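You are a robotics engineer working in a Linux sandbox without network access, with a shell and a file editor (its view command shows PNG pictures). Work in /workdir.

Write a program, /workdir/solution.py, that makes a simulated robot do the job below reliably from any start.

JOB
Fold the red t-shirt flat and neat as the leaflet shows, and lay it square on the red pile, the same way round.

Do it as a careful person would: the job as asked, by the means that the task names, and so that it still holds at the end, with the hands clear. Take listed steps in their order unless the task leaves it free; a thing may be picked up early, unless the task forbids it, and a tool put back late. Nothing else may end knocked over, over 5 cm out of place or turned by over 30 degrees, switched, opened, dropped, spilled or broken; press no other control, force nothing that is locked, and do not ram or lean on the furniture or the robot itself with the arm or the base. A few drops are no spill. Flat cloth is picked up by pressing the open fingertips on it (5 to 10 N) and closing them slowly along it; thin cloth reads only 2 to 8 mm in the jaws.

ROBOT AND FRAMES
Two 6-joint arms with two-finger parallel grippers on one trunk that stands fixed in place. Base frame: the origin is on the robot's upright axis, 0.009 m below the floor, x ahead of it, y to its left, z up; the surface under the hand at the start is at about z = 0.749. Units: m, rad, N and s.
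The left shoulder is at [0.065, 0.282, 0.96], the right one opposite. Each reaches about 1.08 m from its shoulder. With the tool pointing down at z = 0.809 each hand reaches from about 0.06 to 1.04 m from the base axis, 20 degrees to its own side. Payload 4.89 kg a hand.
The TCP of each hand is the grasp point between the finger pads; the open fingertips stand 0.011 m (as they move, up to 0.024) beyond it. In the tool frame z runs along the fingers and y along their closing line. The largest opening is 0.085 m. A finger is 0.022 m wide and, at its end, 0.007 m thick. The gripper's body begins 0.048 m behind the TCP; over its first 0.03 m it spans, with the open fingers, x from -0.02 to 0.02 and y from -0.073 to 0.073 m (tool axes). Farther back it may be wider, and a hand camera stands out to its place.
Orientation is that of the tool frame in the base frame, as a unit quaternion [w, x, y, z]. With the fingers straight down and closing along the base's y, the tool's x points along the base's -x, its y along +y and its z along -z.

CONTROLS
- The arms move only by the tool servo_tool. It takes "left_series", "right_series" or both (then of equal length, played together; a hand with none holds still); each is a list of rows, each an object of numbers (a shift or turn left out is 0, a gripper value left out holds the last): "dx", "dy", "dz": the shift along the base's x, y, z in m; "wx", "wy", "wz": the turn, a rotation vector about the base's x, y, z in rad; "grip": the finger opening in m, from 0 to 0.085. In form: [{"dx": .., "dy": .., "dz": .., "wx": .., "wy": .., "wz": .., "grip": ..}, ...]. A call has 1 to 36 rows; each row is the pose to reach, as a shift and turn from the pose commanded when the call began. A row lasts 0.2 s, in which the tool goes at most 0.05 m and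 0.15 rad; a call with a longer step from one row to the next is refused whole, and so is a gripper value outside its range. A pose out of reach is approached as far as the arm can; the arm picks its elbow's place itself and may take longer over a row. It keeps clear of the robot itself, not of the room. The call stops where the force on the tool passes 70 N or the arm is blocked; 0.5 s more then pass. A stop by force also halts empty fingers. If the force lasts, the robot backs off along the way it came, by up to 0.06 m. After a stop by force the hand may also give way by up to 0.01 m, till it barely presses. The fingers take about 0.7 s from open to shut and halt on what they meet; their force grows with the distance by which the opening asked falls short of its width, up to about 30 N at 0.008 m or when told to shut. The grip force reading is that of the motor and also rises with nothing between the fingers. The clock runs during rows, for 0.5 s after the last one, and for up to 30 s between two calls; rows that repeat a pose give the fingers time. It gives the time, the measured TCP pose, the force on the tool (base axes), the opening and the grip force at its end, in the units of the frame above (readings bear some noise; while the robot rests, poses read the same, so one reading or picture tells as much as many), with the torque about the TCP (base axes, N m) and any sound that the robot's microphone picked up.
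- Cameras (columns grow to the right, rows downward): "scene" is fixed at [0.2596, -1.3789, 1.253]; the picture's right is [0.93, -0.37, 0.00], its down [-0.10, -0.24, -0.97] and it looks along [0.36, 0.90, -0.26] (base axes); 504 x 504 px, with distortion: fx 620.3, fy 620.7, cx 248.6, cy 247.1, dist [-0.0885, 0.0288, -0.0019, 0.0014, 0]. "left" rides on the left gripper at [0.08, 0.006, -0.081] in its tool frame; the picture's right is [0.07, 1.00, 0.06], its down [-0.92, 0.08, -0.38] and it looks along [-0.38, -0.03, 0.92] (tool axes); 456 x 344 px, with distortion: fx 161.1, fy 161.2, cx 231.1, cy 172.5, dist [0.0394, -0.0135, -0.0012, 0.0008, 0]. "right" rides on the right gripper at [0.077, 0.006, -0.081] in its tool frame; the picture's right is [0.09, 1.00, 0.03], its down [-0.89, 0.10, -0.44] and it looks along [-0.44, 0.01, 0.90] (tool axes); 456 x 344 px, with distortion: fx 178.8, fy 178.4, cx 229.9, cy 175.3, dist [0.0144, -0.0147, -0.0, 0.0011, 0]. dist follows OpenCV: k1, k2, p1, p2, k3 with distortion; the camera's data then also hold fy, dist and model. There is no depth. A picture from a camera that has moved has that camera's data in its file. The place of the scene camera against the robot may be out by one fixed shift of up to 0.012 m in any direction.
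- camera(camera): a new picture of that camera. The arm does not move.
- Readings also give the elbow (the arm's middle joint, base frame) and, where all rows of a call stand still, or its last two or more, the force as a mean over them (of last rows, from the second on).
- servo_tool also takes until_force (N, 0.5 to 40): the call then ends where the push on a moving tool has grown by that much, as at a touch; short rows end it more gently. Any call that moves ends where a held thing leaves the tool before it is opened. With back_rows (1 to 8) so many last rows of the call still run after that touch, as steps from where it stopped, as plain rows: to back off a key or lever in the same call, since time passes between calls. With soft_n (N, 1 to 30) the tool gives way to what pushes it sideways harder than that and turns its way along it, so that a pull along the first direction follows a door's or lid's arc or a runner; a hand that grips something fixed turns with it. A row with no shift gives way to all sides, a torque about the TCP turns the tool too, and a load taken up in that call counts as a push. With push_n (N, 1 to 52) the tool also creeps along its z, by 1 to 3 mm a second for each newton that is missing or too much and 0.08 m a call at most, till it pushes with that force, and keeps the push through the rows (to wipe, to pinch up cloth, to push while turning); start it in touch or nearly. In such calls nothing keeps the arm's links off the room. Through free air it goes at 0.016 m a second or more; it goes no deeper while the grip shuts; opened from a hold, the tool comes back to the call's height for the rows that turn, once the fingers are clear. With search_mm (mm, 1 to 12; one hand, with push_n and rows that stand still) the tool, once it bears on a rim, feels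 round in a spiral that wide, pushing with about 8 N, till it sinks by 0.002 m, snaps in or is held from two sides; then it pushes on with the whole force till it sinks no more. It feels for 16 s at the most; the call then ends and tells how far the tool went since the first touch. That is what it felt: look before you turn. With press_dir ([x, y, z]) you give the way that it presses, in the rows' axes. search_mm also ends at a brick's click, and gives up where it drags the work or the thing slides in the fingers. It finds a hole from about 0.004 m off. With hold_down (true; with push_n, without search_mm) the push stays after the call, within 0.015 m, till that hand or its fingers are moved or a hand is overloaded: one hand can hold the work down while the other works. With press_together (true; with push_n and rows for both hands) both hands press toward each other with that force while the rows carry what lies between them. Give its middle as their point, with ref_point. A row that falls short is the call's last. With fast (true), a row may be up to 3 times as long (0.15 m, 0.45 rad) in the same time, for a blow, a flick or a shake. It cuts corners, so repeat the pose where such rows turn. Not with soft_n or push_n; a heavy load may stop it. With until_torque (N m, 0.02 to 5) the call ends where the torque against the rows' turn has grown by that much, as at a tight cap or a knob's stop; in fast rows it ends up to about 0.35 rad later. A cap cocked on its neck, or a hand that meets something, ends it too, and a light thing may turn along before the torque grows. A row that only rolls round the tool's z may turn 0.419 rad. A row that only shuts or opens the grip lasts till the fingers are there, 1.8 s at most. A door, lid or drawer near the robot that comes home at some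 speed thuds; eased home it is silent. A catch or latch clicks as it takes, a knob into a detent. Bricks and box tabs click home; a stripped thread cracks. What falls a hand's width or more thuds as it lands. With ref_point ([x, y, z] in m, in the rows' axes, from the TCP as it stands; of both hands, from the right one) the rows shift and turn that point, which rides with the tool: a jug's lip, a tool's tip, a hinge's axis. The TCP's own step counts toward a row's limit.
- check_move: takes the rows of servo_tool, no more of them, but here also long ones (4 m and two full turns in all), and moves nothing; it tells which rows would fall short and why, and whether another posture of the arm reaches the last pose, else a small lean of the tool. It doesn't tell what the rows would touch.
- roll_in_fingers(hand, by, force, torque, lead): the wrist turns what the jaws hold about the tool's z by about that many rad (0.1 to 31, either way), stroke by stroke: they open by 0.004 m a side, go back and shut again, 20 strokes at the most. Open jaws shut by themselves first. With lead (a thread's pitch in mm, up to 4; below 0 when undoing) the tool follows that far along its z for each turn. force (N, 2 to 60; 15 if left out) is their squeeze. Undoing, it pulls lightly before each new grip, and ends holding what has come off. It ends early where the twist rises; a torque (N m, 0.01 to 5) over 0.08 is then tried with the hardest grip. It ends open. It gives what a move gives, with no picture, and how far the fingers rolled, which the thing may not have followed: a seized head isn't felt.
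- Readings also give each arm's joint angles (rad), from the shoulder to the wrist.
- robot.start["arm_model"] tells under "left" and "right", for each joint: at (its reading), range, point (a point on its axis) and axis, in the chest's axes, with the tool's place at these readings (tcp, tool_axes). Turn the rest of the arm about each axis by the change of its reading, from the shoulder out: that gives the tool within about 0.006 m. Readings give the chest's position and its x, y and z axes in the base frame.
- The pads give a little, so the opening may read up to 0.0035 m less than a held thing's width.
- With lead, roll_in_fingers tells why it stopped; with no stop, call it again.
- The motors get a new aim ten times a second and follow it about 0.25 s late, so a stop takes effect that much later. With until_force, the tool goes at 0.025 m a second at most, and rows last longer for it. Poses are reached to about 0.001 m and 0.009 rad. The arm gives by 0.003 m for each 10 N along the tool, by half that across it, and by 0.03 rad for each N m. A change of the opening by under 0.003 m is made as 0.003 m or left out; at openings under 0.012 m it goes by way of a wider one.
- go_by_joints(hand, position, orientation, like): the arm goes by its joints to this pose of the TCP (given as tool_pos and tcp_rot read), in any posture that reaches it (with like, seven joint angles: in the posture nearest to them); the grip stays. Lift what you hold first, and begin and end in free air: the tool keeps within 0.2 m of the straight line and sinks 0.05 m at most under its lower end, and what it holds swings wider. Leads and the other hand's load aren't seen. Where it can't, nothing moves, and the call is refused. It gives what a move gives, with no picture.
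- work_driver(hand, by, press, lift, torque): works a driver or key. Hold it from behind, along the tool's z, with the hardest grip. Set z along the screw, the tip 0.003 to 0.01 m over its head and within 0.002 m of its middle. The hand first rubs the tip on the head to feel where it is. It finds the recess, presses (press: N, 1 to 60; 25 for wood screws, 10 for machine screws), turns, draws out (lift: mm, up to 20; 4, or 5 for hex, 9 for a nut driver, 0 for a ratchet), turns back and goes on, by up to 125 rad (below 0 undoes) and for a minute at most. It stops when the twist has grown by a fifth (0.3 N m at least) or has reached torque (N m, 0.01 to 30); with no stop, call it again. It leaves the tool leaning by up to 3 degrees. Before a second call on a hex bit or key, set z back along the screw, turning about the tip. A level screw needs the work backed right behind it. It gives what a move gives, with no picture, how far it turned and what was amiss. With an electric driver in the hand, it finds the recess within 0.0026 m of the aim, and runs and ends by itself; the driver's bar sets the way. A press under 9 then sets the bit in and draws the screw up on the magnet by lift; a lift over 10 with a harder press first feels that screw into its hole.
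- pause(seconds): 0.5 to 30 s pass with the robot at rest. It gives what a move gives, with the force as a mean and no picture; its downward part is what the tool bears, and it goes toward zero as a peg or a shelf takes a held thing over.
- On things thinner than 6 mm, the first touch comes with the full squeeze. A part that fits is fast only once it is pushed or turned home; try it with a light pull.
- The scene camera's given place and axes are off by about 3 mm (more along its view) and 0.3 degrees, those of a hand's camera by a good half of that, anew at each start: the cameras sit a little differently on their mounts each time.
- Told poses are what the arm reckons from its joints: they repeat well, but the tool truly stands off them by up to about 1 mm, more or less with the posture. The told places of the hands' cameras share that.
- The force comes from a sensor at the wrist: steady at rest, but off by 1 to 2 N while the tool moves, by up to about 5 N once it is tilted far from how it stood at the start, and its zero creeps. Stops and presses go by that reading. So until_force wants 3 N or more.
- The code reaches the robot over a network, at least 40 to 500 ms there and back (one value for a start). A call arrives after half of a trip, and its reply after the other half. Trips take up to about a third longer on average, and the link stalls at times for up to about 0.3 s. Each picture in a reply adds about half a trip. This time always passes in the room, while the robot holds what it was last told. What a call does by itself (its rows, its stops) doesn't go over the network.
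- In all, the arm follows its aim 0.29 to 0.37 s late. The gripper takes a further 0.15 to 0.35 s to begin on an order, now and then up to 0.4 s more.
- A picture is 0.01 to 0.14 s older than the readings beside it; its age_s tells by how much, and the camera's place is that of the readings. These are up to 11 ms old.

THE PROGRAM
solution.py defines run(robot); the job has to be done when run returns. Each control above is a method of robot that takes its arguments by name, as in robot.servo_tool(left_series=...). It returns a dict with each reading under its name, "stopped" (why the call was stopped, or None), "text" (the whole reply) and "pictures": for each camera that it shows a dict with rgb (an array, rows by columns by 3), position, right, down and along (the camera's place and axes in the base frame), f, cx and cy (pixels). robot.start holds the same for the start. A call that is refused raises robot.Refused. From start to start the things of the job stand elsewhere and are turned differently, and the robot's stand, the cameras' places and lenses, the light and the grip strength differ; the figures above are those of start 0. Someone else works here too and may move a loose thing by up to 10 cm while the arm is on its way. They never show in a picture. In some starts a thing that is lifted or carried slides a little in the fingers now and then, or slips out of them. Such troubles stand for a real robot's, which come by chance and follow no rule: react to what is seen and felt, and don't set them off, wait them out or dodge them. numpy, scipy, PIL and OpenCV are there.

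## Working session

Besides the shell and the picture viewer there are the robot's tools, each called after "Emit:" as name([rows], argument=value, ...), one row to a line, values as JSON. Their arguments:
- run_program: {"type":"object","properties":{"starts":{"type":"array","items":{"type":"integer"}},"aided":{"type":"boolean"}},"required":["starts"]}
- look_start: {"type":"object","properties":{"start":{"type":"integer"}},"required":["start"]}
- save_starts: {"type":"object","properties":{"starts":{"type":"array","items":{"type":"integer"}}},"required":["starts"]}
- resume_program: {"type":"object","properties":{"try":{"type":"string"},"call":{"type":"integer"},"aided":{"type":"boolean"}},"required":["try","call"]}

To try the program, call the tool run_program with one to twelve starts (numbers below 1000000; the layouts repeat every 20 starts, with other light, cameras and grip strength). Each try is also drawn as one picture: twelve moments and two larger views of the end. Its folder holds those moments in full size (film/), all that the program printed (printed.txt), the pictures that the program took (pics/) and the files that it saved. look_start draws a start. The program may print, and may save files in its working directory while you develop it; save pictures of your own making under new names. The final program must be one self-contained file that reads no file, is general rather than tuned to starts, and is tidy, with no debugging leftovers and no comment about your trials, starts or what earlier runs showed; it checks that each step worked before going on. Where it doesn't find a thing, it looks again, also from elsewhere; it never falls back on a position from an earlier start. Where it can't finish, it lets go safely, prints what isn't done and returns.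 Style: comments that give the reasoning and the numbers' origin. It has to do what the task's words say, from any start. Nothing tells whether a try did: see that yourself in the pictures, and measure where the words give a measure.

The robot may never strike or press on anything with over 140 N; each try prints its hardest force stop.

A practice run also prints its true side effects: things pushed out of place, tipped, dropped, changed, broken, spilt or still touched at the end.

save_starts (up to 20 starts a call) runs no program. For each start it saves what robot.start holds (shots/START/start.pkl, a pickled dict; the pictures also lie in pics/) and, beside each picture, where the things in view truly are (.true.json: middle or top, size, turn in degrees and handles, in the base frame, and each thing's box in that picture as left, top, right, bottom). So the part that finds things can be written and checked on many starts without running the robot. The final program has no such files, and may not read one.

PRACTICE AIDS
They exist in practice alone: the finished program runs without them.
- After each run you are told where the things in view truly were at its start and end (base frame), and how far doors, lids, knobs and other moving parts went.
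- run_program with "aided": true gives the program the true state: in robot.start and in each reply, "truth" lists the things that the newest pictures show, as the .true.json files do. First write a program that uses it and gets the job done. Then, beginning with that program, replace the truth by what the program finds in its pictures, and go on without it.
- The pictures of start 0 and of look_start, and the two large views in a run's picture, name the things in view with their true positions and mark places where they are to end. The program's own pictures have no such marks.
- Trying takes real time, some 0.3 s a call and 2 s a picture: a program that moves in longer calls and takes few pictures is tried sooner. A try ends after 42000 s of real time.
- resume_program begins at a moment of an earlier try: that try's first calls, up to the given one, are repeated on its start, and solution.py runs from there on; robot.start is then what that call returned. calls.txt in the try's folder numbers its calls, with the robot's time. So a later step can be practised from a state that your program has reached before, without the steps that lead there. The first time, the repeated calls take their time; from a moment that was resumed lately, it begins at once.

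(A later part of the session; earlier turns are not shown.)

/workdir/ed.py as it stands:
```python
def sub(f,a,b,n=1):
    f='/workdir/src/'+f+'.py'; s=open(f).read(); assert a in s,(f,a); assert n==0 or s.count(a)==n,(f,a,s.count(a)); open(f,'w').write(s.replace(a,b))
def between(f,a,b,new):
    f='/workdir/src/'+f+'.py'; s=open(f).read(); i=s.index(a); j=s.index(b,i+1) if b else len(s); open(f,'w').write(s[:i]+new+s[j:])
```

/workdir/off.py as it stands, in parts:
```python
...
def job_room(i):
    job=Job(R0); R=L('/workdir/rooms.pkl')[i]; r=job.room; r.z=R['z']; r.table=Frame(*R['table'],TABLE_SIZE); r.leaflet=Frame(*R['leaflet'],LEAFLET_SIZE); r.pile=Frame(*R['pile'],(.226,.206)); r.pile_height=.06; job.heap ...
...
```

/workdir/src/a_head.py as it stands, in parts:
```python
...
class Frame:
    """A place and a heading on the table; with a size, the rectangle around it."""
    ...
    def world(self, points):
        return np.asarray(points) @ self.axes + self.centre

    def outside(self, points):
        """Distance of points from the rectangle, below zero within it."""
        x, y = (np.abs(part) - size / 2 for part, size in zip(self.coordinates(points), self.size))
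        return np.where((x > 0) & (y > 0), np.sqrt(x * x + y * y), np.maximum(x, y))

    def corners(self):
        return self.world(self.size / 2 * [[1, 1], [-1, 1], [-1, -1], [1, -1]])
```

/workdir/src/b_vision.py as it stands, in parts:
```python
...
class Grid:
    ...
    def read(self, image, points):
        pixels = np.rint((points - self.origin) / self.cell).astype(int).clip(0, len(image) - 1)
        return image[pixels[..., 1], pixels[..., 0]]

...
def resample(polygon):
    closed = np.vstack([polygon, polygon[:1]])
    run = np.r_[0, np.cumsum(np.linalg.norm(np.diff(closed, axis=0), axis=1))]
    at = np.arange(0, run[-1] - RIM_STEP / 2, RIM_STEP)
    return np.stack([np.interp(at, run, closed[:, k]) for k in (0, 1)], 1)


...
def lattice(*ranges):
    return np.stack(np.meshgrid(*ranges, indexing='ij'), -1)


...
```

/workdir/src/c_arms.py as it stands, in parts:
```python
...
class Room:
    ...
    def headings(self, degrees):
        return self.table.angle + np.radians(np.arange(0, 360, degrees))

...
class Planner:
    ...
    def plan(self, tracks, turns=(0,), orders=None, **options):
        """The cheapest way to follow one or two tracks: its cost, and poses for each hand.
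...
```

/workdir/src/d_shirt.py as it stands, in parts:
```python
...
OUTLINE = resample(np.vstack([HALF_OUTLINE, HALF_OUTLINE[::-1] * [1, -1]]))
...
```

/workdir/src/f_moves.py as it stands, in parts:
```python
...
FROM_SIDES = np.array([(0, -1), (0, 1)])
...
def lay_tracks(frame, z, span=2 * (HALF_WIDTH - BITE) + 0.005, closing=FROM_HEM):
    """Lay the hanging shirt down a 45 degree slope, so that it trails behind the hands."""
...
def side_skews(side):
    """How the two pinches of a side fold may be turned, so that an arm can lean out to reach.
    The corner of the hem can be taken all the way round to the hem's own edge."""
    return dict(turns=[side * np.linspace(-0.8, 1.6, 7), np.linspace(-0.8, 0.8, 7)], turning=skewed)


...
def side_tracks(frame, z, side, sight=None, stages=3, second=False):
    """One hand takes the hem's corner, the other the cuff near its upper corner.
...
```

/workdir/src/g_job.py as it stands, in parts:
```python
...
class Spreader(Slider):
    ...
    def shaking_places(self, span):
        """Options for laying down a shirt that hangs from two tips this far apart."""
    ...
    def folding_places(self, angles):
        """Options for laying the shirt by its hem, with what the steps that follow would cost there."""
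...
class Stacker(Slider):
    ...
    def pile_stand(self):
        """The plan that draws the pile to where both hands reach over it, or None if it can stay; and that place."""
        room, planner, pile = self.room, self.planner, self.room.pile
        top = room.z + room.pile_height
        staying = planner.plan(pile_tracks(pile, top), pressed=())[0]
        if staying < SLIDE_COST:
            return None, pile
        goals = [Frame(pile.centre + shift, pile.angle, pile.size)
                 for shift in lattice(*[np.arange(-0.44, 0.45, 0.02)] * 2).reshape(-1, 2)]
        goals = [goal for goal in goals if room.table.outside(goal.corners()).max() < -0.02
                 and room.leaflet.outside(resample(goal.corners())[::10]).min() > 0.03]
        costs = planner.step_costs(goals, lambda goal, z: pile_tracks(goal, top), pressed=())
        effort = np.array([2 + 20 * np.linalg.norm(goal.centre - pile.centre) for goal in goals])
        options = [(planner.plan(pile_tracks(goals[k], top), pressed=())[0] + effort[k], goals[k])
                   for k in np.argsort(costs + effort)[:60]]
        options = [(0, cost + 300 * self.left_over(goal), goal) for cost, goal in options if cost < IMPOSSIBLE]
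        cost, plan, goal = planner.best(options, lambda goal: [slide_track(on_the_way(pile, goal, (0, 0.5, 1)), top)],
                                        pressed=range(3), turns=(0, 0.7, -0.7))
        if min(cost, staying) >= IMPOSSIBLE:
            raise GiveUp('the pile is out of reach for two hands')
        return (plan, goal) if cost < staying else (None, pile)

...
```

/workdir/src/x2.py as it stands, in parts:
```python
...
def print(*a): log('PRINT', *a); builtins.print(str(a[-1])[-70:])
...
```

```bash
cd /workdir && cat > e.py <<'EOF'
from ed import *
sub('g_job', '''        goals = [Frame(pile.centre + shift, pile.angle, pile.size)
                 for shift in lattice(*[np.arange(-0.44, 0.45, 0.02)] * 2).reshape(-1, 2)]
        goals = [goal for goal in goals if room.table.outside(goal.corners()).max() < -0.02
                 and room.leaflet.outside(resample(goal.corners())[::10]).min() > 0.03]
''', '''        rim = resample(pile.corners())[::10]
        goals = [Frame(pile.centre + shift, pile.angle, pile.size)
                 for shift in lattice(*[np.arange(-0.44, 0.45, 0.02)] * 2).reshape(-1, 2)
                 if room.table.outside(rim + shift).max() < -0.02
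                 and all(room.leaflet.outside(rim + share * shift).min() > 0.03 * share for share in (1, 0.7, 0.4))]
''')
EOF
python3 e.py; cat > t16.py <<'EOF'
exec(open('off.py').read())
for rm in (247,18,415,207):
  job=job_room(rm); room=job.room; planner=job.scout.planner; sp=job.spreader; print('room',rm)
  for span in (0.33,0.46,0.56):
    P=sorted(sp.shaking_places(span),key=lambda o:o[0]+o[1]); P=[(round(planner.plan(lay_tracks(f,room.z,span,FROM_SIDES),pressed=())[0],1),round(b,1),f.centre.round(2).tolist(),round(np.degrees(f.angle))) for a,b,f in P[:40]]
    print(span,len(P),[p for p in P if p[0]<100][:4])
  P=sorted(sp.folding_places(room.headings(15)),key=lambda o:o[0]+o[1])
  for a,b,f in P[:8]:
    c=[planner.plan(side_tracks(f,room.z,s),**side_skews(s))[0] for s in (1,-1)]+[planner.plan(t(f,room.z))[0] for t in (hem_tracks,lift_tracks)]
    print('  fold',round(planner.plan(lay_tracks(f,room.z),pressed=())[0],1),round(b,1),f.centre.round(2),round(np.degrees(f.angle)),np.round(c,1),'over',room.table.outside(f.world(OUTLINE)).max().round(2))
EOF
python3 t16.py | sed 's/np.float64//g; s/array//g'
```

```text
room 247
0.33 3 [((5.4), (36.9), [0.86, 0.06], 170), ((5.7), (46.9), [0.86, 0.1], 170), ((5.4), (47.3), [0.84, 0.08], 170)]
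0.46 4 [((8.2), (36.9), [0.86, 0.06], 170), ((5.6), (46.9), [0.86, 0.1], 170), ((6.0), (47.3), [0.84, 0.08], 170)]
0.56 3 [((8.2), (46.9), [0.86, 0.1], 170), ((6.5), (47.3), [0.84, 0.08], 170)]
  fold 4.0 57.2 [0.82 0.09] 156 [  3.  268.9 499.7   0.2] over 0.13
  fold 3.8 57.6 [0.81 0.07] 156 [  3.3 265.4 483.7   0.2] over 0.13
  fold 6.6 59.8 [0.81 0.07] 140 [  8.1 285.9 437.    0.5] over 0.13
  fold 5.6 61.3 [0.84 0.11] 156 [ 10.2 277.3 516.2   0.3] over 0.13
  fold 8.4 62.0 [0.83 0.09] 246 [  9.1 275.8 334.4   5.2] over 0.11
  fold 10.9 61.0 [0.84 0.11] 246 [ 12.9 275.8 358.7   6.6] over 0.11
  fold 4.9 78.0 [0.84 0.11] 170 [219.3 291.3 529.9   0.8] over 0.12
room 18
0.33 40 [((3.5), (8.3), [0.8, -0.06], 193), ((2.0), (10.7), [0.76, -0.07], 208), ((4.4), (10.0), [0.78, -0.05], 208), ((5.5), (13.4), [0.82, -0.01], 163)]
0.46 38 [((3.3), (10.7), [0.76, -0.07], 208), ((6.4), (13.4), [0.82, -0.01], 163), ((4.5), (17.2), [0.73, -0.0], 133), ((2.1), (26.8), [0.73, -0.08], 223)]
0.56 22 [((4.5), (33.6), [0.74, -0.05], 208), ((2.0), (36.7), [0.72, -0.03], 208), ((4.5), (35.6), [0.8, -0.0], 178), ((5.8), (36.2), [0.78, -0.02], 178)]
  fold 9.0 24.0 [ 0.79 -0.02] 118 [  0.8   6.6 390.2   1.5] over 0.07
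  fold 4.0 26.3 [ 0.72 -0.04] 133 [  1.8   3.6 319.9   0.3] over 0.1
  fold 4.0 27.5 [ 0.74 -0.02] 133 [  1.8   4.8 419.4   0.3] over 0.1
  fold 4.6 27.8 [0.76 0.  ] 133 [  1.4   6.8 420.7   0.3] over 0.1
  fold 2.2 33.4 [ 0.7  -0.02] 133 [  1.1   3.2 294.9   0.3] over 0.13
  fold 2.1 34.2 [0.72 0.  ] 133 [  0.9   4.4 294.5   0.3] over 0.13
  fold 3.1 36.5 [0.74 0.02] 133 [  0.8   7.  296.1   0.3] over 0.13
  fold 4.3 41.1 [ 0.8  -0.04] 163 [  8.3 226.8 506.2   0.3] over 0.03
room 415
0.33 40 [((3.4), (12.1), [0.8, 0.12], 134), ((3.3), (12.7), [0.78, 0.1], 134), ((4.4), (11.9), [0.82, 0.14], 134), ((5.1), (13.4), [0.79, 0.07], 119)]
0.46 23 [((4.4), (12.7), [0.78, 0.1], 134), ((3.6), (15.9), [0.78, 0.14], 134), ((3.4), (16.4), [0.76, 0.12], 134), ((2.9), (17.0), [0.74, 0.1], 134)]
0.56 9 [((4.7), (17.0), [0.74, 0.1], 134), ((4.6), (16.4), [0.76, 0.12], 134), ((3.5), (43.0), [0.76, 0.16], 134), ((3.9), (43.5), [0.74, 0.14], 134)]
  fold 3.5 23.2 [0.75 0.04] 119 [  2.2   5.3 337.    0.7] over 0.07
  fold 3.4 24.1 [0.73 0.02] 119 [  3.8   3.6 340.    1.6] over 0.07
  fold 2.5 25.6 [0.71 0.04] 134 [  0.6   4.8 266.4   1.3] over 0.1
  fold 2.3 27.0 [0.73 0.07] 134 [  0.5   6.6 367.4   0.3] over 0.1
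  fold 1.8 34.2 [0.69 0.07] 134 [  0.9   4.5 241.6   1.5] over 0.13
  fold 1.6 36.2 [0.71 0.09] 134 [  0.5   6.5 243.2   0.4] over 0.13
  fold 3.7 39.7 [0.79 0.09] 119 [  0.7 302.9 334.4   0.9] over 0.07
  fold 3.7 39.7 [0.77 0.06] 119 [  0.8 278.4 334.2   0.5] over 0.07
room 207
0.33 40 [((5.2), (2.4), [0.85, -0.19], 200), ((5.3), (2.9), [0.85, -0.18], 185), ((4.9), (4.1), [0.85, -0.15], 200), ((3.9), (4.7), [0.83, -0.19], 215)]
0.46 40 [((5.9), (2.9), [0.85, -0.18], 185), ((4.7), (4.4), [0.83, -0.2], 185), ((7.1), (2.7), [0.87, -0.16], 185), ((4.9), (4.3), [0.83, -0.17], 200)]
0.56 40 [((5.1), (6.4), [0.82, -0.16], 185), ((5.1), (6.2), [0.84, -0.14], 185), ((3.7), (7.5), [0.81, -0.18], 185), ((6.0), (6.2), [0.86, -0.11], 185)]
  fold 8.4 29.4 [ 0.81 -0.1 ] 125 [  1.2   7.2 375.8   7.3] over 0.07
  fold 4.2 32.7 [ 0.82 -0.18] 245 [227.8   0.7 108.4   1.3] over -0.01
  fold 4.8 33.0 [ 0.72 -0.1 ] 140 [  1.4   2.6 366.5   0.2] over 0.13
  fold 4.1 33.4 [ 0.84 -0.2 ] 230 [289.    1.5 356.3   0.9] over -0.01
  fold 3.7 33.8 [ 0.7  -0.13] 140 [  3.3   1.5 366.9   0.2] over 0.13
  fold 5.7 32.8 [ 0.83 -0.16] 245 [227.3   0.7 108.9   1.3] over -0.01
  fold 5.2 33.2 [ 0.84 -0.2 ] 245 [341.5   1.  112.2   1.7] over -0.04
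  fold 4.8 33.6 [ 0.74 -0.08] 140 [  0.6   3.7 366.8   0.2] over 0.13
```

```bash
cd /workdir && cat build.sh && ./build.sh dev.py x2.py && wc -l src/*.py solution.py && cat mockall.sh && cat x2.py
```

```text
#!/bin/bash
cd /workdir/src; cat a_head.py b_vision.py c_arms.py d_shirt.py e_scout.py f_moves.py g_job.py "$@" > ../solution.py; python3 -m py_compile ../solution.py
    85 src/a_head.py
   250 src/b_vision.py
    66 src/base0.py
   579 src/c_arms.py
   147 src/d_shirt.py
    46 src/dev.py
    11 src/e1.py
    11 src/e2.py
    81 src/e3.py
     8 src/e4.py
   177 src/e_scout.py
   165 src/f_moves.py
   705 src/g_job.py
    16 src/x1.py
    52 src/x2.py
    18 src/x3.py
    40 src/x4.py
    32 src/x5.py
    22 src/x6.py
    38 src/x7.py
  2206 solution.py
  4755 total
export OMP_NUM_THREADS=1 OPENBLAS_NUM_THREADS=1; cd /workdir
echo "$@" | xargs -n1 -P2 sh -c 'timeout 500 python3 mock.py $0 > mk/$0.out 2>&1'
for i in "$@"; do tail -3 mk/$i.out | cut -c1-200; echo '   ' $(grep '>>' mk/m_start$i/log.txt | cut -d' ' -f2 | cut -c1-9) $(grep -m1 '^fit' mk/m_start$i/log.txt|cut -c18-); grep -h 'Trying\|Not done' mk/m_start$i/log.txt | sort | uniq -c | head -3|cut -c1-150; donecat: x2.py: No such file or directory
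```

```bash
cd /workdir && cat src/a_head.py && cat src/b_vision.py | head -400
```

```text
"""Fold the red t-shirt as the leaflet shows and lay it on the pile."""
import contextlib
import functools
import itertools

import cv2
import numpy as np
from scipy import ndimage, optimize
from scipy.interpolate import interp1d
from scipy.spatial import cKDTree
from scipy.spatial.transform import Rotation

HANDS = ('left', 'right')
SIDE = {'left': 1, 'right': -1}

# Sizes of the things, in m, as the cameras measure them.
TABLE_SIZE = (0.70, 1.20)
LEAFLET_SIZE = (0.193, 0.42)
LEAFLET_HEIGHT = 0.265
LEAFLET_LEAN = 0.135           # how far its top edge stands behind its foot
ROUGH_TABLE_Z = 0.745          # the task's figure; good to 15 mm, so it is then felt


class Setback(Exception):
    """A step did not work, but looking again and going on may mend it."""


class GiveUp(Exception):
    """The job cannot be finished."""


# ---------------------------------------------------------------- plane geometry

def unit(v):
    return np.asarray(v, float) / np.linalg.norm(v)


def dot(a, b):
    return np.einsum('...i,...i', a, b)


def heading(angle):
    return np.array([np.cos(angle), np.sin(angle)])


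def angle_of(v):
    return np.arctan2(v[1], v[0])


def wrap(angle):
    return (angle + np.pi) % (2 * np.pi) - np.pi


def left_of(v):
    return np.array([-v[1], v[0]])


class Frame:
    """A place and a heading on the table; with a size, the rectangle around it."""

    def __init__(self, centre, angle, size=(0, 0)):
        self.centre = np.array(centre, float)
        self.angle = float(angle)
        self.size = np.array(size, float)
        self.axes = np.array([heading(angle), left_of(heading(angle))])

    def coordinates(self, points):
        points = np.asarray(points)
        x, y = points[..., 0] - self.centre[0], points[..., 1] - self.centre[1]
        return [x * axis[0] + y * axis[1] for axis in self.axes]

    def local(self, points):
        return np.stack(self.coordinates(points), -1)

    def world(self, points):
        return np.asarray(points) @ self.axes + self.centre

    def outside(self, points):
        """Distance of points from the rectangle, below zero within it."""
        x, y = (np.abs(part) - size / 2 for part, size in zip(self.coordinates(points), self.size))
        return np.where((x > 0) & (y > 0), np.sqrt(x * x + y * y), np.maximum(x, y))

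    def corners(self):
        return self.world(self.size / 2 * [[1, 1], [-1, 1], [-1, -1], [1, -1]])


# ---------------------------------------------------------------- pictures

def project(picture, points):
    """Pixel column and row of base-frame points, and whether the picture holds them."""
    axes = np.array([picture['right'], picture['down'], picture['along']], float)
    seen = (points - np.asarray(picture['position'])) @ axes.T
    depth = np.maximum(seen[..., 2], 1e-3)
    x, y = seen[..., 0] / depth, seen[..., 1] / depth
    k1, k2, p1, p2, k3 = picture.get('dist', (0,) * 5)
    r2 = x * x + y * y
    gain = 1 + r2 * (k1 + r2 * (k2 + r2 * k3))
    col = picture['cx'] + picture['f'] * (x * gain + 2 * p1 * x * y + p2 * (r2 + 2 * x * x))
    row = picture['cy'] + picture.get('fy', picture['f']) * (
        y * gain + p1 * (r2 + 2 * y * y) + 2 * p2 * x * y)
    rows, cols = picture['rgb'].shape[:2]
    # Far off the axis the lens polynomial turns back into the picture.
    steady = 1 + r2 * (3 * k1 + 5 * k2 * r2) > 0.3
    return col, row, steady & (r2 < 5) & (col > 1) & (col < cols - 2) & (row > 1) & (row < rows - 2)


def greyed(picture, rim, z):
    """The picture with a flat thing of this rim painted out."""
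    rgb = picture['rgb'].copy()
    pixels = np.transpose(project(picture, np.c_[rim, np.full(len(rim), z)]))
    if pixels[:, 2].any():
        cv2.fillPoly(rgb, [pixels[pixels[:, 2] > 0, :2].round().astype(np.int32)], np.median(rgb, (0, 1)))
    return dict(picture, rgb=rgb)


class Grid:
    """A square of cells on the table, on which pictures are redrawn as seen from above."""

    def __init__(self, centre, half, cell):
        self.origin = np.asarray(centre, float) - half
        self.cell = cell
        steps = np.arange(int(2 * half / cell))
        self.xy = self.place(np.stack(np.meshgrid(steps, steps), -1))

    def place(self, pixels):
        return self.origin + np.asarray(pixels) * self.cell

    def read(self, image, points):
        pixels = np.rint((points - self.origin) / self.cell).astype(int).clip(0, len(image) - 1)
        return image[pixels[..., 1], pixels[..., 0]]

    def draw(self, picture, z):
        """The picture's colours on the plane at height z, and which cells it truly shows."""
        points = np.dstack([self.xy, np.full(self.xy.shape[:2], z)])
        col, row, shown = project(picture, points)
        col, row = (np.where(shown, m, 0).astype(np.float32) for m in (col, row))
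        if 'hidden' in picture:
            shown &= cv2.remap(picture['hidden'], col, row, cv2.INTER_NEAREST) == 0
        return cv2.remap(picture['rgb'].astype(np.float32), col, row, cv2.INTER_LINEAR), shown

    def outline(self, mask):
        """The rim of a blob, anticlockwise, in steps of 2 mm."""
        rims, _ = cv2.findContours(mask.astype(np.uint8), cv2.RETR_EXTERNAL, cv2.CHAIN_APPROX_NONE)
        rim = max(rims, key=cv2.contourArea)
        if cv2.contourArea(rim, oriented=True) < 0:
            rim = rim[::-1]
        return resample(ndimage.gaussian_filter1d(self.place(rim[:, 0]), 1.2, axis=0, mode='wrap'))


RIM_STEP = 0.002


def resample(polygon):
    closed = np.vstack([polygon, polygon[:1]])
    run = np.r_[0, np.cumsum(np.linalg.norm(np.diff(closed, axis=0), axis=1))]
    at = np.arange(0, run[-1] - RIM_STEP / 2, RIM_STEP)
    return np.stack([np.interp(at, run, closed[:, k]) for k in (0, 1)], 1)


def balanced(colours, where):
    """Colours divided by the table's own grey, which takes out each camera's cast."""
    sample = colours[where] + 1
    ratio = sample[:, 0] / sample[:, 1]
    return (colours + 1) / np.median(sample[ratio <= 1.15 * np.percentile(ratio, 15)], axis=0)


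def cloth(colours):
    """Where a shirt is. Its excess of red is 0.35 to 0.6 and that of grey things about 0, in
    light or shade; a pixel that is half shirt and half table has 0.2."""
    red, weakest = colours[..., 0], colours[..., 1:].min(-1)
    return (red - weakest) / (red + weakest) > 0.21


def yellow(colours, on_cloth):
    """Where the pizza print is: its hue lies 15 to 35 degrees from the cloth's toward yellow."""
    red, green, blue = np.moveaxis(colours, -1, 0)
    hue = np.degrees(np.arctan2(np.sqrt(3) * (green - blue), 2 * red - green - blue))
    return ndimage.binary_opening(on_cloth & (hue > np.median(hue[on_cloth]) + 11))


def lettering(colours, on_cloth):
    """Where the white lettering is: nearly as bright as the table, and far brighter than the cloth."""
    green = colours[..., 1]
    inside = ndimage.binary_erosion(ndimage.binary_fill_holes(on_cloth), iterations=3)
    return ndimage.binary_opening(inside & (green > max(0.8, 1.7 * np.median(green[on_cloth]))))


def cloth_from_above(grid, pictures, z, within):
    """Cells that are cloth in every picture that shows them, how many do, and where any shows print.

    What stands above the plane is drawn in a different place by each picture, so the
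    common part is the footprint.
    """
    common = within.copy()
    count = np.zeros(within.shape, int)
    printed = np.zeros((2, *within.shape), bool)
    for picture in pictures:
        colours, shown = grid.draw(picture, z)
        if (shown & within).sum() > 500:
            colours = balanced(colours, shown & within)
            on_cloth = cloth(colours) & shown & within
            common &= ndimage.binary_fill_holes(on_cloth) | ~shown
            count += shown
            if on_cloth.any():
                printed |= [yellow(colours, on_cloth), lettering(colours, on_cloth)]
    return common & (count > 0), count, printed


def blobs(mask, least):
    labels, n = ndimage.label(mask)
    sizes = np.bincount(labels.ravel())
    return [labels == k for k in range(1, n + 1) if sizes[k] >= least]


def edge_tensor(grid, pictures, z):
    """Strength and direction of edges on the plane z, as a mean over the pictures.

    Edges that truly lie at this height coincide and add up. Each counts as 1 at most, so
    that a faint rim weighs as much as black print.
    """
    total, count = 0, 0
    for picture in pictures:
        colours, shown = grid.draw(picture, z)
        shown = ndimage.binary_erosion(shown, iterations=4)
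        level = cv2.GaussianBlur(np.log(colours + 10), (0, 0), 1.0)
        gy, gx = np.gradient(level, axis=(0, 1))
        tensor = np.stack([(gx * gx).sum(-1), (gx * gy).sum(-1), (gy * gy).sum(-1)], -1)
        tensor /= (tensor[..., 0] + tensor[..., 2] + 0.03 ** 2)[..., None]
        total = total + tensor * shown[..., None]
        count = count + shown
    return (total / np.maximum(count, 2)[..., None]).astype(np.float32)


def edges_across(tensor, angle):
    """How much more the edges run across this heading than along it."""
    return (tensor[..., 0] - tensor[..., 2]) * np.cos(2 * angle) + 2 * tensor[..., 1] * np.sin(2 * angle)


def lattice(*ranges):
    return np.stack(np.meshgrid(*ranges, indexing='ij'), -1)


def find_table(pictures, z, on_table):
    """The table's rectangle: of those around a point on it, the one with most edge under its rim.

    Its first axis is the short one and points away from the robot.
    """
    grid = Grid(on_table, 1.1, 0.005)
    tensor = edge_tensor(grid, pictures, z)
    steps = np.arange(-220, 221) * grid.cell
    deep, wide = np.rint(np.array(TABLE_SIZE) / 2 / grid.cell).astype(int)
    cells = lattice(steps, steps)
    around_point = (np.abs(cells) < np.array(TABLE_SIZE) / 2 - 0.05).all(-1)

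    def best_at(angle):
        frame = Frame(on_table, angle)
        across = edges_across(grid.read(tensor, frame.world(cells)), angle)
        long_rim = ndimage.uniform_filter1d(across, 2 * wide, axis=1) * wide
        short_rim = -ndimage.uniform_filter1d(across, 2 * deep, axis=0) * deep
        score = (np.roll(long_rim, deep, 0) + np.roll(long_rim, -deep, 0)
                 + np.roll(short_rim, wide, 1) + np.roll(short_rim, -wide, 1)) * around_point
        k = np.unravel_index(score.argmax(), score.shape)
        return score[k], angle, frame.world(cells[k])

    rough = max(best_at(a)[:2] for a in np.radians(np.arange(-90, 90, 1.5)))[1]
    _, angle, centre = max((best_at(rough + a) for a in np.radians(np.arange(-1, 1.1, 0.25))),
                           key=lambda found: found[0])
    return Frame(centre, angle if heading(angle) @ centre > 0 else wrap(angle + np.pi), TABLE_SIZE)


def bare_table(grid, pictures, z, table):
    """Cells that most pictures show as smooth and of the table's grey."""
    within = table.outside(grid.xy) < -0.01
    votes = np.zeros(within.shape)
    for picture in pictures:
        colours, shown = grid.draw(picture, z)
        if (shown & within).mean() > 0.3 * within.mean():
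            level = np.log(cv2.GaussianBlur(balanced(colours, shown & within), (0, 0), 0.8))
            spread = cv2.morphologyEx(level, cv2.MORPH_GRADIENT, np.ones((7, 7))).max(-1)
            plain = shown & (spread < 0.16) & (np.abs(level).max(-1) < 0.3)
            plain = ndimage.binary_dilation(ndimage.binary_opening(plain, iterations=4), np.ones((7, 7)))
            votes += shown * (plain - 0.45)
    return votes >= 0


def find_leaflet(pictures, z, table):
    """The leaflet's footprint, its first axis pointing from its face to its back, or None.

    It stands where neither bare table nor cloth is seen; the four edges of its leaning face
    then fix it.
    """
    grid = Grid(table.centre, 0.75, 0.005)
    within = table.outside(grid.xy) < 0
    shirts = ndimage.binary_opening(cloth_from_above(grid, pictures, z, within)[0], iterations=8)
    covered = within & ~bare_table(grid, pictures, z, table) & ~ndimage.binary_dilation(shirts, iterations=5)
    levels = np.linspace(0, 1, 7)
    tensors = [edge_tensor(grid, pictures, z + f * LEAFLET_HEIGHT) for f in levels]
    depth, width = LEAFLET_SIZE
    along = np.linspace(-0.48, 0.48, 15) * width
    area = lattice(np.linspace(-0.45, 0.3, 5) * depth, along[::2]).reshape(-1, 2)
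    centres = grid.xy[ndimage.uniform_filter(covered.astype(float), 25) > 0.7]
    best = (0, None)
    for angle in np.radians(np.arange(0, 360, 2.5)):
        turn = Frame((0, 0), angle)
        cover = grid.read(covered, centres[:, None] + turn.world(area)).mean(1)
        likely, score = centres[cover > 0.75], 30 * cover[cover > 0.75]
        if not len(likely):
            continue
        for f, tensor in zip(levels, tensors):
            back = f * LEAFLET_LEAN - depth / 2
            if f in (0, 1):
                offsets, strength = [(back, a) for a in along], edges_across(tensor, angle)
            else:
                offsets, strength = [(back, -width / 2), (back, width / 2)], tensor[..., 0] + tensor[..., 2]
            score += grid.read(strength, likely[:, None] + turn.world(offsets)).sum(1)
        if score.max() > best[0]:
            best = (score.max(), Frame(likely[score.argmax()], angle, LEAFLET_SIZE))
    return best[1]


def find_shirts(pictures, z, table=None):
    """Rough middles of the two largest masses of cloth, the pile last: it shows the whole print.

    Until the table is known, two pictures must agree, which rules out red things in the room.
    """
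    grid = Grid((0.75, 0), 0.9, 0.004)
    if table:
        within, agreeing = table.outside(grid.xy) < 0.02, 1
    else:
        within, agreeing = (grid.xy[..., 0] > 0.2) & (np.linalg.norm(grid.xy, axis=-1) < 1.35), 2
    common, count, printed = cloth_from_above(grid, pictures, z + 0.02, within)
    found = blobs(ndimage.binary_opening(common & (count >= agreeing), iterations=4), 0.014 / grid.cell ** 2)
    found = sorted(sorted(found, key=np.sum)[-2:], key=lambda blob: printed[:, blob].mean())
    return [grid.xy[blob].mean(0) for blob in found]
```

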